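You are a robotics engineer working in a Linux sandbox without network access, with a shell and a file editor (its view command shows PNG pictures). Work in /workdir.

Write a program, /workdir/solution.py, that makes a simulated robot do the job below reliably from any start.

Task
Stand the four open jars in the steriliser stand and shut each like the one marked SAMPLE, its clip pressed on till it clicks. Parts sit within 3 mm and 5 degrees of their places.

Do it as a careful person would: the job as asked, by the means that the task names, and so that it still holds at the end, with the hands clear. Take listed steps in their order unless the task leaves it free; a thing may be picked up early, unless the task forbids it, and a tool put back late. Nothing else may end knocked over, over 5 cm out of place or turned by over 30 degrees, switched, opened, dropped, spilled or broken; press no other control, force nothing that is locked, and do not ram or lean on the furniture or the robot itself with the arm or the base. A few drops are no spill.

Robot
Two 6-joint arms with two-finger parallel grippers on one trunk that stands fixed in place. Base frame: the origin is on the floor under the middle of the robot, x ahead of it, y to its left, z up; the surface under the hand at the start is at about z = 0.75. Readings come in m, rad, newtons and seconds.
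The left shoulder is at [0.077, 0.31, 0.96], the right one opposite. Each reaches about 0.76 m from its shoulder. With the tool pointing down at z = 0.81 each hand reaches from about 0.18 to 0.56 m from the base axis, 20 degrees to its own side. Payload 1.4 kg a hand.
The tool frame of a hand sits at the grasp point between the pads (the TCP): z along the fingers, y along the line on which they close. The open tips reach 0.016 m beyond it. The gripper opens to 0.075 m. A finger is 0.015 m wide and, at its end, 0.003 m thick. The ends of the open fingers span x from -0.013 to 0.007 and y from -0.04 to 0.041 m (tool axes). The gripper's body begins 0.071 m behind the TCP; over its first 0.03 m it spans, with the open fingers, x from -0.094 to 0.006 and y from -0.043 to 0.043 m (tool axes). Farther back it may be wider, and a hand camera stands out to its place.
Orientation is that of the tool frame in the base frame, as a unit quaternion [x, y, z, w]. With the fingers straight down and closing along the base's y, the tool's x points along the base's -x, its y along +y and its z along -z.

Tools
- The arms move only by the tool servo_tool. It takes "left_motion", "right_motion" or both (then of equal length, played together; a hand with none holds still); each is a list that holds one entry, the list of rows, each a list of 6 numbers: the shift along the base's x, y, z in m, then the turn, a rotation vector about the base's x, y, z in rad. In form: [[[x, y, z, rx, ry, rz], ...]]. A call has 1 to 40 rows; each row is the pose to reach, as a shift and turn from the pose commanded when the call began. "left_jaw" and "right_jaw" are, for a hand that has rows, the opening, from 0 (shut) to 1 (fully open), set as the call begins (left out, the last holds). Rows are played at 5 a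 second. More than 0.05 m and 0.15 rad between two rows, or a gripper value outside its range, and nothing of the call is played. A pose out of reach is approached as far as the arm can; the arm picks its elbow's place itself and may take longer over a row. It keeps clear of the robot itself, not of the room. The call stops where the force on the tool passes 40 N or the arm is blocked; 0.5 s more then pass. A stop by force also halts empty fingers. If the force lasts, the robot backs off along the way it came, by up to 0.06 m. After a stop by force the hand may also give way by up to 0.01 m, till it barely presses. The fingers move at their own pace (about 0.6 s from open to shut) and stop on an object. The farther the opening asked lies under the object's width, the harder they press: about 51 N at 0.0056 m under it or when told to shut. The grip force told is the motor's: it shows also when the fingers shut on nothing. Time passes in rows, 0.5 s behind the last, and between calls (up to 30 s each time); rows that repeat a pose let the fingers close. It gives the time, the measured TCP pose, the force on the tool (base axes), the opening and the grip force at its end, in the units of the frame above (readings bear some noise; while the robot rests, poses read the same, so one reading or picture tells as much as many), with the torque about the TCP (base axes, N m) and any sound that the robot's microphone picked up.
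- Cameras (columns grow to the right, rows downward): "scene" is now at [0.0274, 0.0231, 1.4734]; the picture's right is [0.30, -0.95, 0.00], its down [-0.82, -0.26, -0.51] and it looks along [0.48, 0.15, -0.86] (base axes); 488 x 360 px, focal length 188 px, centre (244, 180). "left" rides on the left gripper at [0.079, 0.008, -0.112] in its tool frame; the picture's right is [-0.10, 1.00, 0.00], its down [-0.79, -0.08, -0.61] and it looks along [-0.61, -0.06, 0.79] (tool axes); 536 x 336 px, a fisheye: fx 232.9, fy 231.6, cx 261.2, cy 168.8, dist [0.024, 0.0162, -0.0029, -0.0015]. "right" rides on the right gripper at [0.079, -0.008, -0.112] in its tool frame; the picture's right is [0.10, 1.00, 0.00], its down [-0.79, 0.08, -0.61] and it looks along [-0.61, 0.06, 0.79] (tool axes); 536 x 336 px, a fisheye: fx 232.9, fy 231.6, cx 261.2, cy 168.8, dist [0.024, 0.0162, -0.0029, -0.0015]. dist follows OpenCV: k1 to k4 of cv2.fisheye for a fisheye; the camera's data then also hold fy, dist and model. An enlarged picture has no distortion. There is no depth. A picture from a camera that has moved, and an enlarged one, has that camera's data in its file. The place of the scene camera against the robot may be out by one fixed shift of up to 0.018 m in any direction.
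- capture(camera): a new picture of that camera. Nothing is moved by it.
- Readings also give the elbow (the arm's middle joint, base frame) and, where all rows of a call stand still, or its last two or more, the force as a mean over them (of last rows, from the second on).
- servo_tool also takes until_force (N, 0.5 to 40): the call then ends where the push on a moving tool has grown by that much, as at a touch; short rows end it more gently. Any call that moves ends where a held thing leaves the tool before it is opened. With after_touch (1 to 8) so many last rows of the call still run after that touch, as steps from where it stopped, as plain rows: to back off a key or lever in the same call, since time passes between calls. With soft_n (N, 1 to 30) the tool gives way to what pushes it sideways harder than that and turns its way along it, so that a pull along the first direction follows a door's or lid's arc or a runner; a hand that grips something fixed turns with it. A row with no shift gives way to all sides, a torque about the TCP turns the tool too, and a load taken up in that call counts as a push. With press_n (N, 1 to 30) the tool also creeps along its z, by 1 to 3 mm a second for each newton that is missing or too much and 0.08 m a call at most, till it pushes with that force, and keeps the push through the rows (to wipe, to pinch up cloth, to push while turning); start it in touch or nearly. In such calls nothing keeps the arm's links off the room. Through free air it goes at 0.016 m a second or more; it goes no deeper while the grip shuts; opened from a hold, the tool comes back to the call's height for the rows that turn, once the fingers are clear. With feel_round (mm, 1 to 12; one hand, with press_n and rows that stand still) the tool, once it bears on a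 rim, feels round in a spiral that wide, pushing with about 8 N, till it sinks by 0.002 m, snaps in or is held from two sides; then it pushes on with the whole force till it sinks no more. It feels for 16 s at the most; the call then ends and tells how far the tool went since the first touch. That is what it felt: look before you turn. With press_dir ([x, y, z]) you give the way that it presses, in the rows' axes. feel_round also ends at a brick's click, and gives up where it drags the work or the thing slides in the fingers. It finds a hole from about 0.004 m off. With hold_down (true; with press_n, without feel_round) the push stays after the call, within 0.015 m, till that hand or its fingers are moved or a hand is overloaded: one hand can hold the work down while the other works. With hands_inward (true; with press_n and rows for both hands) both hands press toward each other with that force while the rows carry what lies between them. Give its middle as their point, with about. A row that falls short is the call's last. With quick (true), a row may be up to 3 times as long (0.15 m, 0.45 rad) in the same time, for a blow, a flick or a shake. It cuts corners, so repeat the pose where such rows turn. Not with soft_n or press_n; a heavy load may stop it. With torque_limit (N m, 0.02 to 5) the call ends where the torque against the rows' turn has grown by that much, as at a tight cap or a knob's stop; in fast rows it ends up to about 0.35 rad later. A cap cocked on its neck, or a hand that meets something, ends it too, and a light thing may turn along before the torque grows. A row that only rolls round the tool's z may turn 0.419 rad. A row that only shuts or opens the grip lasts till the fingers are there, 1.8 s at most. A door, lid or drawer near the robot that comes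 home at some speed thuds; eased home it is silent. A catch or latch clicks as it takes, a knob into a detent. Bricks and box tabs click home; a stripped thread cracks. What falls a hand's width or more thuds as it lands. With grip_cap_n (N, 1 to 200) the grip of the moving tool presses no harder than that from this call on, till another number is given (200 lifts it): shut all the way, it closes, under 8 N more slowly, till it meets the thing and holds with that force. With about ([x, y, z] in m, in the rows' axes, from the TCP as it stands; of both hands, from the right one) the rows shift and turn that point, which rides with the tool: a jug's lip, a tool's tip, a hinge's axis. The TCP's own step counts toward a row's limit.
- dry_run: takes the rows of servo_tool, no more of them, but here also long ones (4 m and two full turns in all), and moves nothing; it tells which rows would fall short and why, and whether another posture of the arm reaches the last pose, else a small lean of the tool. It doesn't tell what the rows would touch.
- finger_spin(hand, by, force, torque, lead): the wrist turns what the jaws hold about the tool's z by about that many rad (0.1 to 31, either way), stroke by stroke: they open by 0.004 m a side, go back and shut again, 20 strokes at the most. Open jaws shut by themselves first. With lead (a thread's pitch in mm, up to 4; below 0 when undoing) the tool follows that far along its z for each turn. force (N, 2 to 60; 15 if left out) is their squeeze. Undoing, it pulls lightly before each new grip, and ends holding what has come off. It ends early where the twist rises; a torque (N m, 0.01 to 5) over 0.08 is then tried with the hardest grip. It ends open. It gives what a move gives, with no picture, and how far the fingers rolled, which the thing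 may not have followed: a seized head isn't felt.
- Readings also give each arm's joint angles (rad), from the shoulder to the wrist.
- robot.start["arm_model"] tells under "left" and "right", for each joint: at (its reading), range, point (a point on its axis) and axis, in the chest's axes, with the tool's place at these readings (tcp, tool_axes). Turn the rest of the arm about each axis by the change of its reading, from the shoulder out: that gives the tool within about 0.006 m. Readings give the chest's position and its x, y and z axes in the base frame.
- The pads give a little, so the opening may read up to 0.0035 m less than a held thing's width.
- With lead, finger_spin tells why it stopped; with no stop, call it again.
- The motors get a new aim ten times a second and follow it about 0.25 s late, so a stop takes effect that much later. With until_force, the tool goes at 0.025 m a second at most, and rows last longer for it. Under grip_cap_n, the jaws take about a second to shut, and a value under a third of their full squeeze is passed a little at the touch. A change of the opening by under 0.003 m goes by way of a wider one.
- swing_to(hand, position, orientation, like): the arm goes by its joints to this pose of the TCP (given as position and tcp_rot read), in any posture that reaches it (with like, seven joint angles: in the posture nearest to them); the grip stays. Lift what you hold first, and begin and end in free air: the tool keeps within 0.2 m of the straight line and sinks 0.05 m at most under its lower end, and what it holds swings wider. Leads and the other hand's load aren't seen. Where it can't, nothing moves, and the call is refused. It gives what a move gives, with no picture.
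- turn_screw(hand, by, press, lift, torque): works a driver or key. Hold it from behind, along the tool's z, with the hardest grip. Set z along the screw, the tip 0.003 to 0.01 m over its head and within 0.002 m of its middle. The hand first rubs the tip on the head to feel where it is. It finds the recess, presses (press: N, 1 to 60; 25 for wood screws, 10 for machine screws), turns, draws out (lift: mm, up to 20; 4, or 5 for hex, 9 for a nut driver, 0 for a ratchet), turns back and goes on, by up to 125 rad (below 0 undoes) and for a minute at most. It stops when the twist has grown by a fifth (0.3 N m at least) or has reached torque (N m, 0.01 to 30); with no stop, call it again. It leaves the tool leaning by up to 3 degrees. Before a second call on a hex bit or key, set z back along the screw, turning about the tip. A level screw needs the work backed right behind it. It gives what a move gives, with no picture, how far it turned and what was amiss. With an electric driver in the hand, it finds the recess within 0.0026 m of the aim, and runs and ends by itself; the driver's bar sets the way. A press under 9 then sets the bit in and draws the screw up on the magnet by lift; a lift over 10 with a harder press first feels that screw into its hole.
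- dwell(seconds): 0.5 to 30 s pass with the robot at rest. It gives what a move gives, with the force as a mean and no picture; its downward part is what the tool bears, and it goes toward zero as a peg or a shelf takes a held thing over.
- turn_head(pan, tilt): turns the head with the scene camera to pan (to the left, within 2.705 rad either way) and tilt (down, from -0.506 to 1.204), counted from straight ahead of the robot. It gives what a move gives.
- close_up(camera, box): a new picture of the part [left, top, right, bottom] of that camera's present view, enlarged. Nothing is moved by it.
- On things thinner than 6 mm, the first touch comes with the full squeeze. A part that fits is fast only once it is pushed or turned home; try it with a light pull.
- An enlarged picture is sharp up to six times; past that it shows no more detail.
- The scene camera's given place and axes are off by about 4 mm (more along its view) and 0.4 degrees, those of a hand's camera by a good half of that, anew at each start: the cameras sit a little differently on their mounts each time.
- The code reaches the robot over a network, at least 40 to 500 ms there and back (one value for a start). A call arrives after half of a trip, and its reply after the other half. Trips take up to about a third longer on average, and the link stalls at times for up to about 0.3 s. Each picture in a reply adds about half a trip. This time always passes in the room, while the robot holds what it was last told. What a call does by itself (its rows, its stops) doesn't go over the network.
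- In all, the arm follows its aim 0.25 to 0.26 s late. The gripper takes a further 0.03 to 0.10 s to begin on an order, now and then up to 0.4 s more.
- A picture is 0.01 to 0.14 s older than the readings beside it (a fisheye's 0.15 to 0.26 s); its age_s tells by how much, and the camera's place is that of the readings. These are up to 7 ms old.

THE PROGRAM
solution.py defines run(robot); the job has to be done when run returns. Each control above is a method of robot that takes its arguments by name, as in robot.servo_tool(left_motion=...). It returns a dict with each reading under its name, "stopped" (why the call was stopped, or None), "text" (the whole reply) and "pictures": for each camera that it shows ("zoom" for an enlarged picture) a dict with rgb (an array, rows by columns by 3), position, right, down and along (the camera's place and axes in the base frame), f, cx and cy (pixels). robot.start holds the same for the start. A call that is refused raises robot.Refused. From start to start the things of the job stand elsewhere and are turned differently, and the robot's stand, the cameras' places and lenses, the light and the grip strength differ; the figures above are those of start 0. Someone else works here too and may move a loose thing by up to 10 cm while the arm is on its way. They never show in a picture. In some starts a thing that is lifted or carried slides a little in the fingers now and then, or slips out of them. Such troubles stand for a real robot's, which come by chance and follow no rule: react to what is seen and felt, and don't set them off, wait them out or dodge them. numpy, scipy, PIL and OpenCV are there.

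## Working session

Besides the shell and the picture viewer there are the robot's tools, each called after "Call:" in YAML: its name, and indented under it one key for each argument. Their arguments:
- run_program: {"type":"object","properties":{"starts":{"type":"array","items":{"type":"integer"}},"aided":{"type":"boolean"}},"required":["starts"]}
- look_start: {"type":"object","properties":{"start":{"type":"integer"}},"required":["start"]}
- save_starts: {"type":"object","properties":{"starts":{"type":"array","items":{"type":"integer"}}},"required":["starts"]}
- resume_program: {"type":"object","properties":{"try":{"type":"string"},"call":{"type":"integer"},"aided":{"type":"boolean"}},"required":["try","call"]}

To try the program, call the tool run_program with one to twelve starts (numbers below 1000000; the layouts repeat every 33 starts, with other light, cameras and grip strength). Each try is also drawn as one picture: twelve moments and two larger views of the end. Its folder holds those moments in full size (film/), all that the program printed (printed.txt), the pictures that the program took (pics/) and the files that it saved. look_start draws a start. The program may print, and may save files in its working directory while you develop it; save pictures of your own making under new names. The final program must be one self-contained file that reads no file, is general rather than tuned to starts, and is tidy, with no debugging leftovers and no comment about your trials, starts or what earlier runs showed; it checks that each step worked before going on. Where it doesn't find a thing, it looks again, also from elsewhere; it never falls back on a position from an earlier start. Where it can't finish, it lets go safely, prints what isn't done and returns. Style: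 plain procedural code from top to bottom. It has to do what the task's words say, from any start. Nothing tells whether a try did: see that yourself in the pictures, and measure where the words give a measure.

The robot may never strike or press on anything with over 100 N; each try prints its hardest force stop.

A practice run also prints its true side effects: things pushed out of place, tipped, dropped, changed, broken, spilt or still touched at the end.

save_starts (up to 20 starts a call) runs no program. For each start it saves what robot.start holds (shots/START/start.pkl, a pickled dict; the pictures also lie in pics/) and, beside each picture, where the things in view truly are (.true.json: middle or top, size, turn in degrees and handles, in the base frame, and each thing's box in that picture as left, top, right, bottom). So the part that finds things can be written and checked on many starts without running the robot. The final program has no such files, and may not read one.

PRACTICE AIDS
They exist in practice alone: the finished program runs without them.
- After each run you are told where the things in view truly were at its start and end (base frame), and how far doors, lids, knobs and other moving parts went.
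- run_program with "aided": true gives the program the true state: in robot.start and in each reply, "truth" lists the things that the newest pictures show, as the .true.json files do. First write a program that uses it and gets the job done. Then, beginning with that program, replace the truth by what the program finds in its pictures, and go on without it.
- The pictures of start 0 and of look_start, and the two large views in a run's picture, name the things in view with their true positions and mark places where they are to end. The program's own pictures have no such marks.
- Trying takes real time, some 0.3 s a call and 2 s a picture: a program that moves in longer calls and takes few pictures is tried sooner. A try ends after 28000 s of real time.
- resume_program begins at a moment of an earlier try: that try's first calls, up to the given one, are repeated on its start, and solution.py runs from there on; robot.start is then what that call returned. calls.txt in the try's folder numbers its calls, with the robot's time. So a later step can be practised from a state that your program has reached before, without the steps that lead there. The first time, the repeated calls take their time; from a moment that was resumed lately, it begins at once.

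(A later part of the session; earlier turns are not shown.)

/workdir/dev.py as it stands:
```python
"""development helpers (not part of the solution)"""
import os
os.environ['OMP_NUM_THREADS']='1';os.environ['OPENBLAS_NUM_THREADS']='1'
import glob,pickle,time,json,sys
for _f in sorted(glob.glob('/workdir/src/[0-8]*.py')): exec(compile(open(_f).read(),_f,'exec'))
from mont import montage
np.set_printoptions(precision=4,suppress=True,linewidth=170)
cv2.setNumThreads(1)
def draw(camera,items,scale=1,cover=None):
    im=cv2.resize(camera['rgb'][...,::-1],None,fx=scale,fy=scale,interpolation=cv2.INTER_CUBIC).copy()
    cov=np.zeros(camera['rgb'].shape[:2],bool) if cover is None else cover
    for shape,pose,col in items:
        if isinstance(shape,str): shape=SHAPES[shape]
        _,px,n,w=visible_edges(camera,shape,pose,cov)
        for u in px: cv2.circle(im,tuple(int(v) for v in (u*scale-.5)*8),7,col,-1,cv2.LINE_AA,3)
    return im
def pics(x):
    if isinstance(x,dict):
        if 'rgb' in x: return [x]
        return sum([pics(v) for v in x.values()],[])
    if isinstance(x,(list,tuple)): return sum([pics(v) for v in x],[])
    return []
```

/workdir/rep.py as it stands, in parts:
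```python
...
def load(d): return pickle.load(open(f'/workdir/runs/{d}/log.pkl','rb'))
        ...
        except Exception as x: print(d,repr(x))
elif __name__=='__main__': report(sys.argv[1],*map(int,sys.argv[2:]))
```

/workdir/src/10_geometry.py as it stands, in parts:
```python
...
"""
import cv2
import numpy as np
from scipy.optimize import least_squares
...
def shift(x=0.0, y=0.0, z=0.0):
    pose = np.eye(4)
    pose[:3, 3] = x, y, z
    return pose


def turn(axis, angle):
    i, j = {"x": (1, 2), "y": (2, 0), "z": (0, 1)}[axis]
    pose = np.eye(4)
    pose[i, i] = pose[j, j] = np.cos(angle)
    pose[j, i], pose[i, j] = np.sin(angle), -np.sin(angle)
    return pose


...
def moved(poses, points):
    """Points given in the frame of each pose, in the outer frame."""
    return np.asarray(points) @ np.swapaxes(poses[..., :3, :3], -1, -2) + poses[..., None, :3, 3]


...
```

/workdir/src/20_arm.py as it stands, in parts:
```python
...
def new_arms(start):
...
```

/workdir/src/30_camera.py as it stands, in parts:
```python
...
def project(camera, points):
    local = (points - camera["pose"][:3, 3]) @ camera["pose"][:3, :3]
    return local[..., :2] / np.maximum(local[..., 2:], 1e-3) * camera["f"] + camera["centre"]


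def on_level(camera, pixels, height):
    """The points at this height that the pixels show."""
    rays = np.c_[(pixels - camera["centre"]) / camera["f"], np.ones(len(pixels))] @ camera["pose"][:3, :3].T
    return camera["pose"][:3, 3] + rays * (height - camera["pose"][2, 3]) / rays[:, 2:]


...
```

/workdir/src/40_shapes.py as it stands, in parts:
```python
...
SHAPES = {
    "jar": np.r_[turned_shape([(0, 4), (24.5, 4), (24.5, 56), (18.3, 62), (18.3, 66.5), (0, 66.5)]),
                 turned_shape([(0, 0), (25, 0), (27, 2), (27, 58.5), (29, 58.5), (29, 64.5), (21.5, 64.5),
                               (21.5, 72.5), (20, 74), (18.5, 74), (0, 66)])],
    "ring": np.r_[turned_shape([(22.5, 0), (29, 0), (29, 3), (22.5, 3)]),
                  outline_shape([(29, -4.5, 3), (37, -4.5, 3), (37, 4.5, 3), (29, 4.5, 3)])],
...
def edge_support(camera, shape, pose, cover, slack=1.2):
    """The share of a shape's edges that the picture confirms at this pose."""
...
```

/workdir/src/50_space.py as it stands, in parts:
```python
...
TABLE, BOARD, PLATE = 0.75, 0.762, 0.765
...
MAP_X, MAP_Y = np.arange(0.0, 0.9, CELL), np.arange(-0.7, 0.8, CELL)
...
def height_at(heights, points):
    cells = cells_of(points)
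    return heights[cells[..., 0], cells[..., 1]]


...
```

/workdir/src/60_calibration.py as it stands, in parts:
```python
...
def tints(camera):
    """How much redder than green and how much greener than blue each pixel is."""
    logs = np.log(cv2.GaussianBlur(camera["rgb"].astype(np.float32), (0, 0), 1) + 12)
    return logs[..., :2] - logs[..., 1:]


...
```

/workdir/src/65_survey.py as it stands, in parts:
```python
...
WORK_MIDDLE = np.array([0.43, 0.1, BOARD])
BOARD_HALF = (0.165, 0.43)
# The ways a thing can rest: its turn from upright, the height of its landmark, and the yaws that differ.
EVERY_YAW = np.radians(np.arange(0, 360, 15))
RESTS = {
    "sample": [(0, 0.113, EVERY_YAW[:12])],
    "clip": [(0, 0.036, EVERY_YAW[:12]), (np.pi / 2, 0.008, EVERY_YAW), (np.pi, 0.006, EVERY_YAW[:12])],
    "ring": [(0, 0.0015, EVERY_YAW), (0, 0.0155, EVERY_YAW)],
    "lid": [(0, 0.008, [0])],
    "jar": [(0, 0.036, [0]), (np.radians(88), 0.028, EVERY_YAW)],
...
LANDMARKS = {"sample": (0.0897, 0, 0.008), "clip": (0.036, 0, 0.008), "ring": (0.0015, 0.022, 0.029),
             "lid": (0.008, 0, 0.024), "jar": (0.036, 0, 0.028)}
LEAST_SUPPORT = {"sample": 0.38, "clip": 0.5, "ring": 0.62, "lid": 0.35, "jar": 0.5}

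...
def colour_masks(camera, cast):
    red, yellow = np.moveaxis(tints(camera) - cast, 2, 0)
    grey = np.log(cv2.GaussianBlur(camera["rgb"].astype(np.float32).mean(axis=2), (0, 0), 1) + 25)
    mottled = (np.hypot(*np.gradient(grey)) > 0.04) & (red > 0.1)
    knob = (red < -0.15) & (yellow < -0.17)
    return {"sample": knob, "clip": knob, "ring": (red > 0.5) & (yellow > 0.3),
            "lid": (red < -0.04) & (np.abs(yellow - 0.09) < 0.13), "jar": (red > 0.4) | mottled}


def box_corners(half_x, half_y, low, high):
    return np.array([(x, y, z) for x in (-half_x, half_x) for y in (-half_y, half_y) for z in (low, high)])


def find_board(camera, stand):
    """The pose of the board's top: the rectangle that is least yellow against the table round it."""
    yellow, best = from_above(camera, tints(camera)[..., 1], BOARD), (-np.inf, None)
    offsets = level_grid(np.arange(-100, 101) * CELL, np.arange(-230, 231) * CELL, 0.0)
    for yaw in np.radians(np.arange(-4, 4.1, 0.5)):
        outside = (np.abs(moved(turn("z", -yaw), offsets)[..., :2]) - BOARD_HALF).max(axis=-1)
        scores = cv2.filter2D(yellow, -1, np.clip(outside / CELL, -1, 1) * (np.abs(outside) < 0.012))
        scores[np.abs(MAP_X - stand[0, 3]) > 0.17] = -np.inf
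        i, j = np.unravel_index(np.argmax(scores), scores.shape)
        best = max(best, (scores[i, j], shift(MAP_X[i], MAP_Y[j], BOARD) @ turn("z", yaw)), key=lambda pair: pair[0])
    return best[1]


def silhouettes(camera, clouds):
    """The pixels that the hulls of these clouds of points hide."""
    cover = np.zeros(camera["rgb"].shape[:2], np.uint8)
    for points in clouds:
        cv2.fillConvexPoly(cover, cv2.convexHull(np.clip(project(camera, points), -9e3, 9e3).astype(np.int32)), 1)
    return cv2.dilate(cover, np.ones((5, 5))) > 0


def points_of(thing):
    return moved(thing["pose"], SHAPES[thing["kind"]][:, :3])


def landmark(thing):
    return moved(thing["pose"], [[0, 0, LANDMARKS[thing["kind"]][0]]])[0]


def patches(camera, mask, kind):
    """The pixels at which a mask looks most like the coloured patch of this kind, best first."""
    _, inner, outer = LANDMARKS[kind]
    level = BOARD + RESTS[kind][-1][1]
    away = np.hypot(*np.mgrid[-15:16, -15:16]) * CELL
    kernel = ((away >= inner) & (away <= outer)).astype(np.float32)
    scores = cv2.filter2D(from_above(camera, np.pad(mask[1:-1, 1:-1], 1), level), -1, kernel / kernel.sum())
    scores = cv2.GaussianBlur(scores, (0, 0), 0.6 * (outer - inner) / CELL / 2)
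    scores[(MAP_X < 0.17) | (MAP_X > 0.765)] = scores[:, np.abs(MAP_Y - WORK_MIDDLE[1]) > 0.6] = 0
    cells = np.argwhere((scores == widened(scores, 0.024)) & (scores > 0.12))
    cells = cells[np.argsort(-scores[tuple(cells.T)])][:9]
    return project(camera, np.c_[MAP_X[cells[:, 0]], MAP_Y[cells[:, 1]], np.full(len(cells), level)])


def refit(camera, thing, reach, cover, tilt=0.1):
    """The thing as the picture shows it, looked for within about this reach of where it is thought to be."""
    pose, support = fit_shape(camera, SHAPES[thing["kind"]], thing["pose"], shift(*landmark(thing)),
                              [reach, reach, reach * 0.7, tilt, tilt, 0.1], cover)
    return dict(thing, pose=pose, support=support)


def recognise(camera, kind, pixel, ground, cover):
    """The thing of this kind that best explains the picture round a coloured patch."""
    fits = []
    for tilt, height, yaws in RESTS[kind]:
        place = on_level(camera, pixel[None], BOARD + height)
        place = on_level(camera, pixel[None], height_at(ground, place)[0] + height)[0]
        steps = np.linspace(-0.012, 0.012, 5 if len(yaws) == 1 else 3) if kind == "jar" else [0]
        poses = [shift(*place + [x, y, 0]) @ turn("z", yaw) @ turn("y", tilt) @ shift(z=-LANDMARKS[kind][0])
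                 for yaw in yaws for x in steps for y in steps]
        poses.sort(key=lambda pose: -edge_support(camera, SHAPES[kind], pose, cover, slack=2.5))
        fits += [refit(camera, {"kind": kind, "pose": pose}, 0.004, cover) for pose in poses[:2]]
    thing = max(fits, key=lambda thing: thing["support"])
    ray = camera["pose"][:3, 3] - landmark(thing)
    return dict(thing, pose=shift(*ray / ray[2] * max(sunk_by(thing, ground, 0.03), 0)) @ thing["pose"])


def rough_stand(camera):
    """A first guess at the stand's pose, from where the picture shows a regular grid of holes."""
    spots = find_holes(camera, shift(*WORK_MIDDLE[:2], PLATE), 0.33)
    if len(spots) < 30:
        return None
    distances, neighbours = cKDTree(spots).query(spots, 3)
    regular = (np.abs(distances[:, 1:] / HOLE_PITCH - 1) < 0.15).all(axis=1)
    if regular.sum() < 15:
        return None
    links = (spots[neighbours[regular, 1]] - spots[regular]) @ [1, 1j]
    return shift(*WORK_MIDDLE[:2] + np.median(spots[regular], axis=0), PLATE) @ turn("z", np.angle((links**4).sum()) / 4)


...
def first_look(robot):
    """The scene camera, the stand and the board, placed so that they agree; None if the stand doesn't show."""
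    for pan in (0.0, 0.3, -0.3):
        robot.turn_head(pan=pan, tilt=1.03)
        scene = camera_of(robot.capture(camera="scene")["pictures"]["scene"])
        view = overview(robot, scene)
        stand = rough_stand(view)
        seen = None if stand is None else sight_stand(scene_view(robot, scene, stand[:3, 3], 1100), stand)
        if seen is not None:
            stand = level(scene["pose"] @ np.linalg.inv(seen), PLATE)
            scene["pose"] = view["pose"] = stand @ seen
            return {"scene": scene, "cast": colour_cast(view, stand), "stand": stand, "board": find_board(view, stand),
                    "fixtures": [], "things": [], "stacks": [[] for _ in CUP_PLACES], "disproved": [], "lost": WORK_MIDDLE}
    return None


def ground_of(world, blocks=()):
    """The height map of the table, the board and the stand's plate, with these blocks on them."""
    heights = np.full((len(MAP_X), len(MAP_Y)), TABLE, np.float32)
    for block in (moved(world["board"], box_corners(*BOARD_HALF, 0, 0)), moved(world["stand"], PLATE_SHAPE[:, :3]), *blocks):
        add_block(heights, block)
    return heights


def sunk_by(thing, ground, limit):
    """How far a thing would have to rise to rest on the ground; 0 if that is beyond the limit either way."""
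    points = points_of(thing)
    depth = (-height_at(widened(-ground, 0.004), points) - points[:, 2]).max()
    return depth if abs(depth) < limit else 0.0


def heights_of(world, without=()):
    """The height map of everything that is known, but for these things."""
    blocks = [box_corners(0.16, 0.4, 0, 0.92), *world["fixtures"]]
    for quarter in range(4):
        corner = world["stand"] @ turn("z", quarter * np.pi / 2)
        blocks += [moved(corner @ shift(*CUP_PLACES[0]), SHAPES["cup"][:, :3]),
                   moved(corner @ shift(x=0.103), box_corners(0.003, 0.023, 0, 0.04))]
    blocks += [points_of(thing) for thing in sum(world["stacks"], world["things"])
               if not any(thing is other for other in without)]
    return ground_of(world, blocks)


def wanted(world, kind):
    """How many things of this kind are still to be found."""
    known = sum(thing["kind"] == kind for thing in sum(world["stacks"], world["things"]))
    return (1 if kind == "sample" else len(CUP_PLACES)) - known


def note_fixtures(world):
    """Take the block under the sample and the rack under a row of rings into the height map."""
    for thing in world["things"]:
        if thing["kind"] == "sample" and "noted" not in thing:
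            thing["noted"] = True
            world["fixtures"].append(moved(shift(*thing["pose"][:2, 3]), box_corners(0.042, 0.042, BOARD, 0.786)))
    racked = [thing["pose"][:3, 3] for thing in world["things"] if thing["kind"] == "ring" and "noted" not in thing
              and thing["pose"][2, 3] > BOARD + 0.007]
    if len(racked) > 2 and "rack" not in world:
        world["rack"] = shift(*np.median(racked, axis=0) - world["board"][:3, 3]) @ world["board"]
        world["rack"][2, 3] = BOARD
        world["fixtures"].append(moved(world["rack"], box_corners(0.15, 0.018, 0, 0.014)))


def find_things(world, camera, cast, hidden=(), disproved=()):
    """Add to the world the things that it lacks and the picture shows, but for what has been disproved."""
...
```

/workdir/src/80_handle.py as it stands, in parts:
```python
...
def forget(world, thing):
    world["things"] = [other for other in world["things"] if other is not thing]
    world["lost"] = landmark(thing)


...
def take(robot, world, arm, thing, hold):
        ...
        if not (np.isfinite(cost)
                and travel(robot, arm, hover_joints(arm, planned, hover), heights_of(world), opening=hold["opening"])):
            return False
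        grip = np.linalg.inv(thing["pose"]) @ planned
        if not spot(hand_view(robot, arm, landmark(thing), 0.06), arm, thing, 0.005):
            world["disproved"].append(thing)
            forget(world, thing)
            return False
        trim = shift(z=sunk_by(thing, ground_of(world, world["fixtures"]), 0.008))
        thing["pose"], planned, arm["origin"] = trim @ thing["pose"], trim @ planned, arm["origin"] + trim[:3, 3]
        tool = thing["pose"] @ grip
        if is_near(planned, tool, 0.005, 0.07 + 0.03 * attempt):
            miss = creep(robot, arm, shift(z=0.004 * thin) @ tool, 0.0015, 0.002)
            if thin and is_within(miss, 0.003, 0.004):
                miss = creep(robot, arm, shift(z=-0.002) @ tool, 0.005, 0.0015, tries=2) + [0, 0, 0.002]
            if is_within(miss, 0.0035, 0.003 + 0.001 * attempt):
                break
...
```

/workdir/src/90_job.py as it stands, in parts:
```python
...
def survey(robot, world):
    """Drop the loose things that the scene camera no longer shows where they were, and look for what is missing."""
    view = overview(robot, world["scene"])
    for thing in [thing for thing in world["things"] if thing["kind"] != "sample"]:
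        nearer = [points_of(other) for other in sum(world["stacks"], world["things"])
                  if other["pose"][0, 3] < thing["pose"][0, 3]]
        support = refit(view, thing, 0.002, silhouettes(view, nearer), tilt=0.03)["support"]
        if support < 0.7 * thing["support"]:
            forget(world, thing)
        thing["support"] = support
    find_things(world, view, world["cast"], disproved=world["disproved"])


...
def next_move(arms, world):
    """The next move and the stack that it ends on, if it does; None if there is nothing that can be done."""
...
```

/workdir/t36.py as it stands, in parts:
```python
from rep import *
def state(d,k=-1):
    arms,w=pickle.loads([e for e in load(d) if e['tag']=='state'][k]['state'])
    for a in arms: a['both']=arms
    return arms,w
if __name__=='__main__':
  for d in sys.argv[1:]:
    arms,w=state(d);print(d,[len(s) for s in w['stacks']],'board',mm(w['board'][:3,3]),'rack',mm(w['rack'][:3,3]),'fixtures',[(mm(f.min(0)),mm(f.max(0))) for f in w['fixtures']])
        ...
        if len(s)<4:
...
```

```bash
cd /workdir; cat > data.py <<'E'
"""data.py : first overview of each logged layout, with truth"""
from rep import *
KN={'jar':'ratat','ring':'rubber','lid':'lid','clip':'clip'}
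MID={'jar':.037,'ring':.0015,'lid':.0075,'clip':.021}
def merged(L,a,b):
    T=[]
    for e in L:
        if e['tag']=='truth' and a<e['n']<=b:
            tr=e['truth'];tr=tr if isinstance(tr,list) else tr.get('things',sum([v if isinstance(v,list) else v.get('things',[]) for v in tr.values()],[]))
            for t in tr:
                if not any(o['name']==t['name'] and np.linalg.norm(np.subtract(o['centre'],t['centre']))<.004 for o in T): T.append(t)
    return T
def first(d):
    L=load(d);v=[e for e in L if e['tag']=='view'];arms,w=pickle.loads([e for e in L if e['tag']=='state'][0]['state'])
    for a in arms: a['both']=arms
    e=v[0];view=dict(e['cam'],rgb=cv2.imdecode(e['png'],1)[...,::-1].astype(np.float32),pose=w['scene']['pose'])
    w.update(things=[],fixtures=[],disproved=[]);w.pop('rack',None)
    return arms,w,view,merged(L,e['n']-6,e['n'])
DIRS={}
for p in ('019','020','021','023','024'):
    for d in sorted(glob.glob('/workdir/runs/%s_*'%p)): DIRS[int(d.split('start')[1])%33]=os.path.basename(d)
def errs(w,T):
    o=''
    for t in w['things']:
        if t['kind']=='sample': continue
        p=moved(t['pose'],[[0,0,MID[t['kind']]]])[0];U=[u for u in T if KN[t['kind']] in u['name']]
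        if not U: continue
        u=min(U,key=lambda u:np.linalg.norm(p-u['centre']));e=np.linalg.norm(p-u['centre']);tl=np.degrees(np.arccos(t['pose'][2,2]))
        if e>.012 or abs(tl-u['tilt'])>10: o+=' %s(%d,%d,%d) e%d tilt %d:%d s%.2f'%(t['kind'],*(p*1e3),e*1e3,tl,u['tilt'],t['support'])
    return o
if __name__=='__main__':
    out={}
    for s in [int(a) for a in sys.argv[1:]] or sorted(DIRS):
        arms,w,view,T=first(DIRS[s]);find_things(w,view,w['cast']);out[s]=(arms,w,T)
        o=' '.join('MISS %s %d'%(k,wanted(w,k)) for k in RESTS if wanted(w,k))+errs(w,T)+('' if 'rack' in w else ' norack')
        if o: print(s,len(T),o,flush=True)
    if len(out)>30: pickle.dump(out,open('pics/worlds.pkl','wb'))
E
time python3 data.py
```

```text
0 16  clip(484,-12,783) e116 tilt 0:10 s0.73
1 16  clip(487,-210,785) e74 tilt 3:0 s0.86 clip(481,-135,783) e12 tilt 0:0 s0.80 clip(712,-220,771) e12 tilt 0:0 s0.77 clip(576,-194,783) e12 tilt 1:0 s0.76 ring(538,429,777) e12 tilt 0:0 s0.86 ring(390,429,777) e12 tilt 0:0 s0.86 ring(464,429,777) e12 tilt 0:0 s0.85 ring(623,438,764) e29 tilt 1:0 s0.82 lid(412,-292,769) e12 tilt 0:0 s0.74
2 16  clip(385,-34,784) e174 tilt 2:0 s0.88 ring(559,537,764) e19 tilt 1:0 s0.83
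3 16  clip(343,-86,783) e95 tilt 0:0 s0.77 clip(599,-2,771) e13 tilt 0:0 s0.74 ring(280,485,777) e13 tilt 0:0 s0.84 ring(436,495,764) e27 tilt 1:0 s0.83 ring(354,485,777) e12 tilt 0:0 s0.83 ring(502,486,777) e13 tilt 0:0 s0.83 lid(589,-95,757) e12 tilt 0:0 s0.68 lid(586,-196,757) e12 tilt 0:0 s0.67 jar(584,228,787) e12 tilt 0:0 s0.68
4 16 MISS clip 1 clip(617,55,776) e237 tilt 9:180 s0.76 ring(340,430,777) e13 tilt 0:0 s0.85 ring(414,429,777) e13 tilt 0:0 s0.85 ring(489,429,777) e14 tilt 0:0 s0.85 ring(573,436,764) e29 tilt 1:0 s0.82 lid(268,-16,769) e10 tilt 3:24 s0.37 jar(362,231,799) e12 tilt 0:0 s0.66
5 16  clip(521,-107,783) e127 tilt 0:10 s0.76
6 16  clip(445,-280,785) e105 tilt 4:10 s0.83 clip(577,-309,777) e14 tilt 7:10 s0.78 clip(472,-148,784) e14 tilt 2:0 s0.74 clip(559,-252,776) e15 tilt 9:10 s0.72 ring(364,395,766) e25 tilt 2:0 s0.83 ring(288,394,766) e24 tilt 2:0 s0.83 ring(440,395,765) e27 tilt 1:0 s0.82 ring(515,395,765) e28 tilt 1:0 s0.79 lid(257,-285,769) e13 tilt 0:0 s0.73 lid(290,-197,769) e13 tilt 0:0 s0.72 lid(257,-108,769) e13 tilt 0:0 s0.67 lid(236,80,758) e19 tilt 2:0 s0.55 jar(586,53,787) e14 tilt 1:0 s0.63 jar(467,203,788) e22 tilt 1:0 s0.62 jar(627,217,778) e15 tilt 88:88 s0.61 jar(249,172,788) e19 tilt 2:0 s0.56 norack
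7 16  clip(551,-104,783) e103 tilt 1:0 s0.76 ring(537,531,777) e12 tilt 0:0 s0.84 ring(388,532,777) e12 tilt 0:0 s0.83 ring(463,532,777) e12 tilt 0:0 s0.83 ring(612,531,777) e12 tilt 0:0 s0.82
8 16  clip(267,182,782) e12 tilt 7:10 s0.78 clip(351,-206,783) e169 tilt 0:0 s0.74
9 16  clip(394,-246,783) e177 tilt 1:0 s0.88 clip(683,154,773) e15 tilt 4:10 s0.74 ring(389,487,764) e20 tilt 1:0 s0.87 ring(617,489,764) e25 tilt 1:0 s0.84 norack
10 16  clip(451,-127,783) e120 tilt 1:0 s0.87 ring(605,433,764) e15 tilt 2:0 s0.82
11 16  clip(698,-4,772) e113 tilt 2:0 s0.83
12 16  clip(574,-22,786) e178 tilt 5:0 s0.80 ring(594,540,764) e26 tilt 1:0 s0.85 ring(518,539,764) e25 tilt 1:0 s0.84 lid(748,-150,758) e12 tilt 1:0 s0.64 norack
13 16  clip(633,-201,782) e98 tilt 3:0 s0.69
14 16  clip(465,-119,783) e101 tilt 0:0 s0.77 ring(541,522,764) e28 tilt 1:0 s0.85 ring(457,513,777) e12 tilt 0:0 s0.84 ring(606,511,777) e12 tilt 0:0 s0.84 ring(383,514,777) e12 tilt 0:0 s0.84 jar(544,417,799) e12 tilt 0:0 s0.66
15 16  clip(279,-65,783) e355 tilt 7:0 s0.81
16 16  clip(591,-73,771) e158 tilt 0:0 s0.75 ring(511,392,764) e23 tilt 2:0 s0.83
17 16  clip(572,-11,778) e12 tilt 8:10 s0.81 clip(473,-209,783) e89 tilt 0:0 s0.73 ring(428,422,777) e12 tilt 0:0 s0.84 ring(503,423,777) e12 tilt 0:0 s0.81 jar(576,227,787) e12 tilt 1:0 s0.64 jar(442,327,799) e12 tilt 0:0 s0.62Traceback (most recent call last):
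  File "/workdir/data.py", line 34, in <module>
    arms,w,view,T=first(DIRS[s]);find_things(w,view,w['cast']);out[s]=(arms,w,T)
                                                    ~^^^^^^^^
KeyError: 'cast'

real	3m42.970s
user	3m40.270s
sys	0m0.484s
```

```bash
cd /workdir; sed -i "s/w.update(things=\[\],/w.update(cast=colour_cast(view,w['stand']),lost=WORK_MIDDLE,things=[],/" data.py; python3 - <<'E'
from data import *
for s in sorted(DIRS):
    arms,w,view,T=first(DIRS[s])
    R=np.array([t['centre'] for t in T if 'rubber' in t['name']]);S=[t for t in T if 'stand' in t['name']]
    if not len(R): print(s,'no truth');continue
    off=w['stand'][:2,3]-S[0]['centre'][:2]
    b=w['board'];print(s,(off*1e3).round(),(((R.mean(0)[:2]+off-b[:2,3])@b[:2,:2])*1e3).round(),'%.1f'%np.degrees(b[1,0]),end=' | ')
E
```

```text
0 [-4.  1.] [  9. 366.] -0.5 | 1 [13.  3.] [ 16. 364.] 0.5 | 2 [0. 1.] [ 16. 366.] 0.5 | 3 [ 7. 10.] [ 14. 364.] 0.5 | 4 [12.  4.] [ 10. 365.] -0.5 | 5 [ 6. -4.] [ 15. 365.] 0.5 | 6 [ 8. 13.] [ -0. 810.] -1.0 | 7 [8. 6.] [  9. 365.] -0.5 | 8 [-7. -1.] [ 14. 366.] 0.5 | 9 [9. 4.] [ 14. 364.] 0.5 | 10 [-4. -2.] [ 15. 365.] 0.5 | 11 [1. 2.] [ 15. 365.] 0.5 | 12 [11.  4.] [ 16. 365.] 0.5 | 13 [4. 4.] [ 12. 366.] -0.5 | 14 [10.  3.] [ 10. 366.] -0.5 | 15 [6. 7.] [  9. 367.] -0.5 | 16 [4. 9.] [ 15. 363.] 0.5 | 17 [ 7. 10.] [ 13. 365.] 0.5 | 18 no truth
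19 [ 4. -5.] [ 10. 364.] -0.5 | 20 [ 3. -4.] [ 13. 364.] -1.0 | 21 [ 4. -0.] [ 10. 364.] -1.0 | 22 [14.  3.] [ 15. 364.] 0.5 | 23 [ 5. -5.] [ 15. 365.] -0.5 | 24 [  9. -10.] [ 14. 364.] 0.5 | 25 [5. 8.] [  8. 365.] -0.5 | 26 [-0. -1.] [ 15. 365.] -0.5 | 27 [ 0. -7.] [  9. 366.] -0.5 | 28 [3. 0.] [  8. 365.] -0.5 | 29 [ 11. -11.] [  9. 365.] -1.5 | 30 [13.  6.] [ 13. 365.] -0.5 | 31 [-1. -6.] [  8. 365.] -0.5 | 32 [-4. -4.] [  9. 365.] -0.5 | 
```

```bash
cd /workdir; python3 - <<'E'
import re
p='src/65_survey.py';s=open(p).read()
s=s.replace('''        scores[np.abs(MAP_X - stand[0, 3]) > 0.17] = -np.inf
''','''        scores[np.abs(MAP_X - stand[0, 3]) > 0.15] = scores[:, np.abs(MAP_Y - stand[1, 3]) > 0.2] = -np.inf
''')
s=s.replace('''    "ring": [(0, 0.0015, EVERY_YAW), (0, 0.0155, EVERY_YAW)],''','''    "ring": [(0, 0.0015, EVERY_YAW)],''')
s=s.replace('''    "sample": [(0, 0.113, EVERY_YAW[:12])],''','''    "sample": [(0, 0.113, EVERY_YAW[:12])],''')
s=s.replace('BOARD_HALF = (0.165, 0.43)\n','BOARD_HALF = (0.165, 0.43)\nRACK_TOP = BOARD + 0.014\n')
a=s.index('def recognise');b=s.index('def rough_stand')
s=s[:a]+'''def floor_under(camera, pixel, height, ground):
    """The level of the ground on which a landmark of this height rests, if the pixel shows it."""
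    levels = np.arange(0.86, TABLE - 0.002, -0.001)
    places = on_level(camera, np.tile(pixel, (len(levels), 1)), levels[:, None] + height)
    return levels[np.argmax(height_at(ground, places) >= levels - 0.0005)]


def slid(camera, thing, lift):
    """The thing moved along its line of sight till it is this much higher."""
    ray = camera["pose"][:3, 3] - landmark(thing)
    return dict(thing, pose=shift(*ray / ray[2] * lift) @ thing["pose"])


def recognise(camera, kind, pixel, grounds, cover):
    """The thing of this kind that best explains the picture round a coloured patch, on any of the grounds."""
    fits = []
    for tilt, height, yaws in RESTS[kind]:
        for floor in {floor_under(camera, pixel, height, ground) for ground in grounds}:
            place = on_level(camera, pixel[None], floor + height)[0]
            steps = np.linspace(-0.012, 0.012, 5 if len(yaws) == 1 else 3) if kind == "jar" else [0]
            poses = [shift(*place + [x, y, 0]) @ turn("z", yaw) @ turn("y", tilt) @ shift(z=-LANDMARKS[kind][0])
                     for yaw in yaws for x in steps for y in steps]
            poses.sort(key=lambda pose: -edge_support(camera, SHAPES[kind], pose, cover, slack=2.5))
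            fits += [refit(camera, {"kind": kind, "pose": pose}, 0.004, cover) for pose in poses[:3]]
    thing = max(fits, key=lambda thing: thing["support"])
    return slid(camera, thing, max(sunk_by(thing, grounds[0], 0.03), 0))


'''+s[b:]
a=s.index('def note_fixtures')
s=s[:a]+'''def note_fixtures(world, camera):
    """Take the block under the sample and the rack under a row of rings into the height map."""
    fixtures = world["fixtures"]
    for thing in world["things"]:
        if thing["kind"] == "sample":
            fixtures["block"] = moved(shift(*thing["pose"][:2, 3]), box_corners(0.042, 0.042, BOARD, 0.786))
    rings = [thing for thing in world["things"] if thing["kind"] == "ring"]
    if len(rings) > 2 and "rack" not in fixtures:
        racked = [slid(camera, ring, RACK_TOP - ring["pose"][2, 3]) for ring in rings]
        places = moved(np.linalg.inv(world["board"]), [landmark(ring) for ring in racked])
        in_row = np.abs(places[:, 1] - np.median(places[:, 1])) < 0.012
        if in_row.sum() > 2:
            fixtures["rack"] = moved(world["board"] @ shift(y=np.median(places[:, 1])),
                                     box_corners(BOARD_HALF[0], 0.018, 0, RACK_TOP - BOARD))
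            for index in np.flatnonzero(in_row):
                rings[index]["pose"] = racked[index]["pose"]


def find_things(world, camera, cast, hidden=()):
    """Add to the world the things that it lacks and the picture shows, but for what has been disproved."""
    masks = colour_masks(camera, cast)
    for kind in RESTS:
        if wanted(world, kind) > 0:
            known, fixtures = [*map(points_of, sum(world["stacks"], world["things"]))], world["fixtures"].values()
            mask = masks[kind] & ~silhouettes(camera, [*hidden, *known, *(fixtures if kind == "jar" else [])])
            grounds, found = [ground_of(world, fixtures), heights_of(world, world["things"])], []
            for pixel in patches(camera, mask, kind):
                cover = silhouettes(camera, [*hidden, *in_front(camera, known, on_level(camera, pixel[None], BOARD)[0])])
                found.append(recognise(camera, kind, pixel, grounds, cover))
            for thing in sorted(found, key=lambda thing: -thing["support"]):
                new = not (is_among(thing, world["things"], 0.025) or is_among(thing, world["disproved"], 0.012))
                if wanted(world, kind) > 0 and thing["support"] > LEAST_SUPPORT[kind] and new:
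                    world["things"].append(thing)
            note_fixtures(world, camera)


'''
s=s.replace('''def patches(camera''','''def is_among(thing, others, distance):
    return any(np.linalg.norm(landmark(thing) - landmark(other)) < distance
               for other in others if other["kind"] == thing["kind"])


def in_front(camera, clouds, point):
    """The clouds of points that stand nearer to the camera than this point."""
    foot = camera["pose"][:2, 3]
    return [cloud for cloud in clouds if np.linalg.norm(cloud[:, :2].mean(axis=0) - foot) < np.linalg.norm(point[:2] - foot)]


def patches(camera''')
s=s.replace('''*world["fixtures"]]''','''*world["fixtures"].values()]''').replace('"fixtures": [],','"fixtures": {},')
open(p,'w').write(s)
p='src/80_handle.py';s=open(p).read()
s=s.replace('ground_of(world, world["fixtures"])','ground_of(world, world["fixtures"].values())');open(p,'w').write(s)
p='src/90_job.py';s=open(p).read()
s=s.replace(''', disproved=world["disproved"])''',')')
s=s.replace('''        nearer = [points_of(other) for other in sum(world["stacks"], world["things"])
                  if other["pose"][0, 3] < thing["pose"][0, 3]]
''','''        others = [points_of(other) for other in sum(world["stacks"], world["things"]) if other is not thing]
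        nearer = in_front(view, others, landmark(thing))
''')
open(p,'w').write(s)
s=open('data.py').read()
s=s.replace("fixtures=[],","fixtures={},board=find_board(view,w['stand']),").replace("'rack' in w else","'rack' in w['fixtures'] else")
s=s.replace("    o=''\n","    o='';S=[t for t in T if 'stand' in t['name']];off=np.r_[w['stand'][:2,3]-S[0]['centre'][:2],0] if S else 0\n").replace("[[0,0,MID[t['kind']]]])[0];U","[[0,0,MID[t['kind']]]])[0]-off;U")
s=s.replace("if e>.012 or abs(tl-u['tilt'])>10:","if (e>.007 or abs(tl-u['tilt'])>10) and not(t['kind']=='clip' and e>.05 and t['support']>.65):")
s=s.replace("out[s]=(arms,w,T)","pickle.dump((arms,w,T),open(f'pics/w{s}.pkl','wb'))")
open('data.py','w').write(s)
E
(python3 data.py $(seq 0 16) > /tmp/p1.txt 2>&1 &) ; python3 data.py $(seq 17 32) > /tmp/p2.txt 2>&1; sleep 25; cat /tmp/p1.txt /tmp/p2.txt
```

```text
4 16 MISS clip 1 lid(256,-20,769) e2 tilt 3:24 s0.38
5 16  clip(637,-147,783) e7 tilt 6:10 s0.73
8 16  clip(274,183,782) e7 tilt 7:10 s0.78
10 16  clip(623,-10,782) e7 tilt 7:10 s0.73
11 16  lid(534,207,780) e205 tilt 2:0 s0.57
22 16 MISS jar 1
23 16  clip(521,-162,783) e7 tilt 9:10 s0.74
32 16  lid(210,-159,770) e2 tilt 4:25 s0.43
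```

```bash
cd /workdir; cat > t39.py <<'E'
# all candidates of a kind with colour coverage: t39.py kind layouts
from data import *
kind=sys.argv[1];rows=[]
for s in map(int,sys.argv[2:]):
    arms,w,view,T=first(DIRS[s]);_,w,_=pickle.load(open(f'pics/w{s}.pkl','rb'))
    w['things']=[t for t in w['things'] if list(RESTS).index(t['kind'])<list(RESTS).index(kind)]
    masks=colour_masks(view,w['cast']);known=[*map(points_of,w['things'])];fx=w['fixtures'].values()
    mask=masks[kind]&~silhouettes(view,[*known,*(fx if kind=='jar' else [])]);G=[ground_of(w,fx),heights_of(w,w['things'])]
    S=[t for t in T if 'stand' in t['name']];off=np.r_[w['stand'][:2,3]-S[0]['centre'][:2],0] if S else 0
    o=[];F=[]
    for p in patches(view,mask,kind):
        t=recognise(view,kind,p,G,silhouettes(view,in_front(view,known,on_level(view,p[None],BOARD)[0])));F.append(t)
        c=moved(t['pose'],[[0,0,MID[kind]]])[0]-off;e=min([np.linalg.norm(c-u['centre']) for u in T if KN[kind] in u['name']]+[9])
        if e<.015 or t['support']>.3: o.append('%s%d/%d'%('T' if e<.015 else 'x[%d,%d]'%(c[0]*100,c[1]*100),t['support']*100,masks[kind][silhouettes(view,[points_of(t)])].mean()*100))
    print(s,' '.join(o),flush=True)
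    im=view['rgb'].astype(np.uint8);im[mask]=im[mask]//2+np.uint8([0,0,127])
    cv2.imwrite(f'pics/c{s}.png',draw(dict(view,rgb=im),[(kind,t['pose'],(0,255,0)) for t in F]))
E
(python3 t39.py lid 0 1 2 3 4 5 6 7 8 9 10 11 12 13 14 15 16 > /tmp/p1.txt 2>&1 &) ; python3 t39.py lid 17 19 20 21 23 24 25 26 27 28 29 30 31 32 22 > /tmp/p2.txt 2>&1; python3 t39.py jar 22; sleep 8; cat /tmp/p1.txt /tmp/p2.txt
```

```text
22 T68/59 x[74,49]47/51 x[76,38]45/68 T64/41 T65/41 x[77,-33]44/48 x[21,2]37/32
0 T72/65 T68/67 T70/60 T55/51
1 T62/71 T73/64 T72/64 T61/49
2 T68/66 T68/63 T73/58 T60/56
3 T74/66 T62/66 T67/52 T67/52
4 T37/76 T73/63 T72/64 T59/48
5 T73/63 T70/62 T61/66 T69/62
6 T72/65 T66/64 T72/62 T57/63
7 T70/60 T67/63 T69/59 T59/61
8 T66/65 T60/65 T69/57 T53/53
9 T73/59 T62/64 T62/62 T71/52
10 T70/61 T71/56 T59/60 T56/46
11 T68/63 T68/67 T63/68 T56/68 x[53,20]56/8 x[55,23]43/8 x[53,11]52/7 x[57,14]52/6 x[43,11]45/6
12 T71/65 T64/66 T71/62 T63/48
13 T70/64 T70/60 T64/62 T57/64
14 T59/69 T61/68 T70/64 T59/50
15 T73/64 T71/66 T62/64 T61/64
16 T64/71 T66/71 T74/64 T55/60 x[33,0]50/35
17 T72/66 T61/69 T68/63 T65/55 x[47,11]37/5
19 T71/66 T66/65 T54/59 T63/67
20 T66/66 T71/63 T57/63 T62/52
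21 T75/65 T66/65 T54/69 T70/54
23 T68/70 T71/67 T72/62 T70/60
24 T71/64 T70/67 T65/67 T69/57
25 T74/66 T64/69 T62/67 T66/50
26 T75/64 T73/64 T59/67 T59/65 x[41,13]55/25
27 T66/69 T73/67 T68/69 T58/50
28 T71/66 T56/66 T69/57 T64/51
29 T64/67 T68/61 T67/63 T53/56
30 T65/69 T72/64 T70/60 T61/54
31 T61/68 T72/65 T61/52 T57/49
32 T43/74 T70/64 T60/64 T59/63
22 T69/67 T53/73 T62/67 T52/59
```

View /workdir/pics/c22.png

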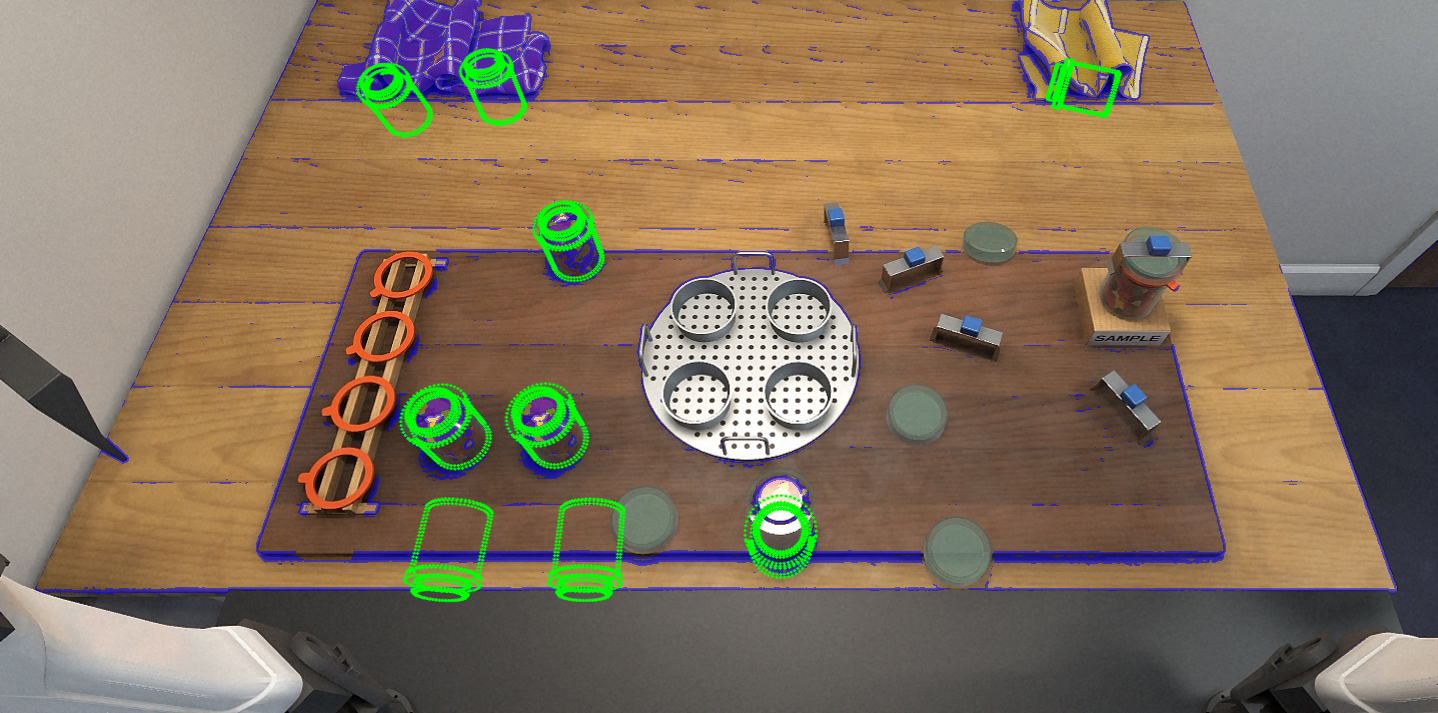

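```bash
cd /workdir; python3 - <<'E'
p='src/65_survey.py';s=open(p).read()
s=s.replace('''    "lid": [(0, 0.008, [0])],''','''    "lid": [(0, 0.008, [0]), (0.42, 0.014, EVERY_YAW)],''')
s=s.replace('''(scores > 0.12))''','''(scores > (0.3 if kind == "lid" else 0.12)))''')
s=s.replace('''np.linspace(-0.012, 0.012, 5 if len(yaws) == 1 else 3) if kind == "jar" else [0]''','''np.linspace(-0.024, 0.024, 9) if len(yaws) == 1 else (-0.012, 0, 0.012)''')
s=s.replace('''for yaw in yaws for x in steps for y in steps]''','''for yaw in yaws for x, y in (product(steps, steps) if kind == "jar" else [(0, 0)])]''')
open(p,'w').write(s)
p='src/10_geometry.py';s=open(p).read()
s=s.replace('import cv2\n','from itertools import product\n\nimport cv2\n');open(p,'w').write(s)
E
python3 t39.py jar 22; python3 t39.py lid 4 32 8 16;python3 t39.py clip 4; python3 - <<'E'
from data import *
arms,w,view,T=first(DIRS[4]);u=[t for t in T if 'clip' in t['name'] and t['tilt']>90][0];print(u['centre'],u['yaw'])
p=project(view,np.array(u['centre'])+[.012,.004,0]).astype(int)
cv2.imwrite('pics/m.png',np.hstack([cv2.resize(im[p[1]-70:p[1]+70,p[0]-90:p[0]+90],None,fx=2.5,fy=2.5) for im in (view['rgb'][...,::-1].astype(np.uint8),cv2.imread('pics/c4.png'))]))
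E
```

```text
22 T67/59 x[74,49]47/51 x[74,38]44/48 T64/41 T65/41 x[77,-33]44/48 T50/24
4 T41/75 T73/63 T72/64 T59/48
32 T45/74 T70/64 T60/64 T60/63
8 T66/65 T60/65 T69/57 T57/57
16 T64/70 T66/71 T74/64 T55/60 x[33,0]55/35
4 T72/10 x[60,5]75/8 T88/15
[0.644, -0.18, 0.771] -94.0
```

View /workdir/pics/m.png

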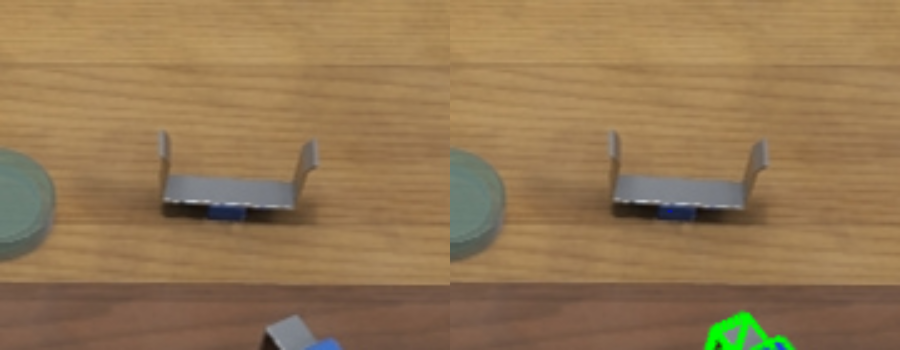

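```bash
cd /workdir; python3 - <<'E'
p='src/65_survey.py';s=open(p).read()
s=s.replace('''(scores > (0.3 if kind == "lid" else 0.12)))''','''(scores > LEAST_COLOUR[kind]))''')
s=s.replace('''LEAST_SUPPORT = {"sample": 0.38, "clip": 0.5, "ring": 0.62, "lid": 0.35, "jar": 0.5}''','''LEAST_COLOUR = {"sample": 0.12, "clip": 0.04, "ring": 0.12, "lid": 0.3, "jar": 0.12}
LEAST_SUPPORT = {"sample": 0.38, "clip": 0.5, "ring": 0.62, "lid": 0.35, "jar": 0.47}''')
s=s.replace('''            for thing in sorted(found, key=lambda thing: -thing["support"]):
''','''            found.sort(key=lambda thing: -thing["support"] - 0.2 * mask[silhouettes(camera, [points_of(thing)])].mean())
            for thing in found:
''')
s=s.replace('''    scores[(MAP_X < 0.17) | (MAP_X > 0.765)] = scores[:, np.abs(MAP_Y - WORK_MIDDLE[1]) > 0.6] = 0
''','''    scores[(MAP_X < 0.17) | (MAP_X > 0.765)] = scores[:, np.abs(MAP_Y - WORK_MIDDLE[1]) > 0.6] = 0
''')
open(p,'w').write(s)
E
python3 - <<'E'
import sys;sys.path.insert(0,'/workdir')
import os;os.chdir('/workdir')
from data import *
ims=[]
for s in (4,32):
    arms,w,view,T=first(DIRS[s]);u=[t for t in T if 'lid' in t['name'] and t['tilt']>15][0];print(u['centre'],u['tilt'],mm(w['board'][:3,3]))
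    find_things(w,view,w['cast']);t=min(w['things'],key=lambda t:np.linalg.norm(landmark(t)-u['centre']));print(t['pose'][:3,2],mm(landmark(t)),t['support'],wanted(w,'clip'))
    p=project(view,landmark(t)).astype(int);im=draw(view,[('lid',t['pose'],(0,255,0))]).astype(np.uint8)
    ims+=[cv2.resize(i[p[1]-55:p[1]+55,p[0]-55:p[0]+55],None,fx=2.5,fy=2.5) for i in (view['rgb'][...,::-1].astype(np.uint8),im)]
cv2.imwrite('pics/m.png',np.hstack(ims))
E
```

```text
[0.259, -0.021, 0.769] 24 (438.0 64.0 762.0)
[-0.3077 -0.228   0.9238] (266.5 -16.4 774.9) 0.4140305650696597 1
[0.212, -0.159, 0.769] 25 (374.0 156.0 762.0)
[-0.1627  0.3269  0.9309] (205.0 -162.2 778.3) 0.4571634612470989 0
```

View /workdir/pics/m.png

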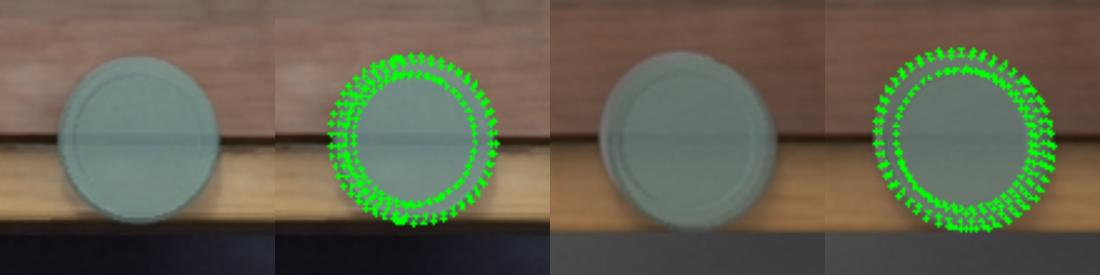

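```bash
cd /workdir; sed -i 's/(0.42, 0.014, EVERY_YAW)\]/(0.42, 0.014, EVERY_YAW[::6])]/' src/65_survey.py; python3 - <<'E'
from data import *
for s in (4,32):
    arms,w,view,T=first(DIRS[s]);u=[t for t in T if 'lid' in t['name'] and t['tilt']>15][0]
    find_things(w,view,w['cast']);t=min(w['things'],key=lambda t:np.linalg.norm(landmark(t)-u['centre']));print(t['pose'][:3,2],mm(landmark(t)),t['support'],wanted(w,'clip'))
arms,w,view,T=first(DIRS[4]);m=colour_masks(view,w['cast'])['clip'];p=project(view,np.array([.656,-.176,.756])).astype(int)
print(m[p[1]-20:p[1]+20,p[0]-20:p[0]+20].sum());t=tints(view)-w['cast']
print(t[p[1]-6:p[1]+9,p[0]].T.round(2),view['rgb'][p[1]-6:p[1]+9,p[0]].T)
E
```

```text
[-0.3764 -0.0202  0.9263] (269.0 -16.4 768.7) 0.40759132848509083 1
[-0.1076  0.336   0.9357] (204.8 -162.3 778.8) 0.44130927014425414 0
2
[[ 0.04  0.04  0.03  0.03  0.03  0.03  0.03  0.02  0.01 -0.04 -0.11 -0.15 -0.11 -0.02  0.1 ]
 [ 0.01 -0.   -0.01 -0.   -0.01 -0.01 -0.01 -0.03 -0.09 -0.2  -0.32 -0.38 -0.36 -0.28 -0.1 ]] [[129. 130. 130. 129. 128. 128. 130. 131. 108.  65.  29.  26.  30.  32.  33.]
 [132. 131. 133. 132. 131. 131. 133. 134. 111.  74.  40.  37.  37.  37.  31.]
 [139. 136. 140. 137. 136. 140. 138. 141. 128. 103.  70.  65.  63.  57.  42.]]
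```

```bash
cd /workdir; sed -i 's/(0.42, 0.014, EVERY_YAW\[::6\])\]/(0.42, 0.014, [0, np.pi])]/; s/knob = (red < -0.15) & (yellow < -0.17)/knob = (red < -0.07) \& (yellow < -0.17) \& (red + yellow < -0.34)/' src/65_survey.py
cat > t21.py <<'E'
# planner over the layouts as the finder saw them
from data import *
from t36 import state
import copy
def mk(s):
    arms,w,T=pickle.load(open(f'pics/w{s}.pkl','rb'))
    S=[t for t in T if 'stand' in t['name']];off=np.r_[w['stand'][:2,3]-S[0]['centre'][:2],0] if S else np.zeros(3)
    arms=new_arms(pickle.load(open(f'shots/{s}/start.pkl','rb')))
    for a in arms: a['origin']=off
    return arms,w
def lab(m):
    tz=m['hold']['tools'][0]
    return '%s%d%s'%(m['arm']['name'][0].upper(),round(np.degrees(np.arctan2(tz[0,2] if abs(tz[1,2])<1e-6 else tz[1,2],-tz[2,2]))),'' if m['hold']['seats'] else 'f%g'%m['hold']['cost'])
def nm(t): return '%s%d/%d'%(t['kind'][0],t['pose'][0,3]*100,t['pose'][1,3]*100)
exec(open('src/90_job.py').read())
if __name__=='__main__':
  for s in [int(a) for a in sys.argv[1:]] or range(33):
    arms,w=mk(s);t0=time.time();o='';n=0
    for n in range(40):
        m=next_move(arms,w)
        if m is None: break
        th=m['thing'];was=nm(th);th['pose']=m['goal']
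        if m['stack'] is None: o+='%s:%s(%.0f)>%s '%(was,lab(m),m['cost'],nm(th))
        else:
            if m['cost']>5.5: o+='%s:%s(%.0f) '%(was,lab(m),m['cost'])
            forget(w,th);m['stack'].append(th)
    left=[nm(t) for t in w['things'] if t['kind']!='sample']
    print(s,n,o,'FAIL '+','.join(left) if left or n<16 else '','%.0fs'%(time.time()-t0),flush=True)
E
(python3 data.py $(seq 0 15) > /tmp/p1.txt 2>&1; python3 t21.py $(seq 0 15) >> /tmp/p1.txt 2>&1 ) & (python3 data.py $(seq 16 32) > /tmp/p2.txt 2>&1; python3 t21.py $(seq 16 32) >> /tmp/p2.txt 2>&1); wait; cat /tmp/p1.txt /tmp/p2.txt
```

```text
5 16  clip(637,-147,783) e7 tilt 6:10 s0.73
8 16  clip(274,183,782) e7 tilt 7:10 s0.78
10 16  clip(623,-10,782) e7 tilt 7:10 s0.73
0 18 c58/7:L130f2(16)>c29/-16 l52/-12:R10(4)>l36/-1 c29/-16:R52(6) c59/0:L40(6)   16s
1 15 j70/6:L54(5)>j37/-8 c48/-13:L35(6)  FAIL c71/-22,l70/-2 15s
2 17 j63/33:L130(15)>j31/31 j31/31:L58(6)   14s
3 16   6s
4 18 c61/5:L35(3)>c31/-8 c65/-17:R-130f2(21)>c31/-33 c31/-33:R58(6)   15s
5 17 c64/-15:R40f0.5(7)>c36/0   7s
6 17 j59/21:L110(12)>j24/32 c57/-30:R30(6)   13s
7 18 c55/-10:R15(6)>c48/-1 c69/-13:R50f0.5(9)>c36/1   12s
8 17 c63/3:L40f0.5(4)>c36/0   7s
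9 17 c68/15:L44f0.5(4)>c36/0 c66/1:R50(8)   7s
10 17 j67/25:L140(19)>j31/19 j31/19:L64(7) c61/-1:R42(6) c67/-12:R46(8)   17s
11 14 c38/-19:R0(5)>c45/-6 c58/0:R30f0.5(6)>c35/0  FAIL c69/0,r59/54,l47/-17,j68/13 77s
12 15 c72/14:L56(9)>c41/-1 j73/30:L50(6)  FAIL c74/4,l74/-15 9s
13 16 c54/-15:L50(6)   5s
14 14  FAIL c70/-3,l69/2 8s
15 16   5s
22 16  jar(743,493,790) e322 tilt 8:0 s0.47
23 16  clip(521,-162,783) e7 tilt 9:10 s0.74
16 16   6s
17 16   7s
18 16   8s
19 16   5s
20 17 c69/-24:R42(7) c53/-14:R15f0.5(5)>c35/-1   8s
21 16   6s
22 17 j76/49:L54(7) c57/-2:R40f0.5(7)>c30/21   8s
23 16 j59/22:L110(12)>j26/34  FAIL c55/-26 18s
24 16 c62/-29:R35(6)   7s
25 17 c64/10:L35f0.5(3)>c31/6 l63/0:L42(6)   7s
26 15  FAIL c70/5 7s
27 18 c60/10:L40f0.5(3)>c31/-16 c60/-18:R35f0.5(6)>c33/-1   10s
28 19 j58/30:L110(11)>j23/39 c56/-10:R30f0.5(6)>c32/-3 c60/11:L30f0.5(7)>c32/26   19s
29 16   5s
30 17 c45/-7:R0(4)>c26/1   8s
31 18 j62/24:L120(14)>j28/29 c60/0:R50f0.5(10)>c30/14   19s
32 15 l25/16:L-10(3)>l25/6 c54/0:R44(6)  FAIL c55/-9,l20/-16 22s
```

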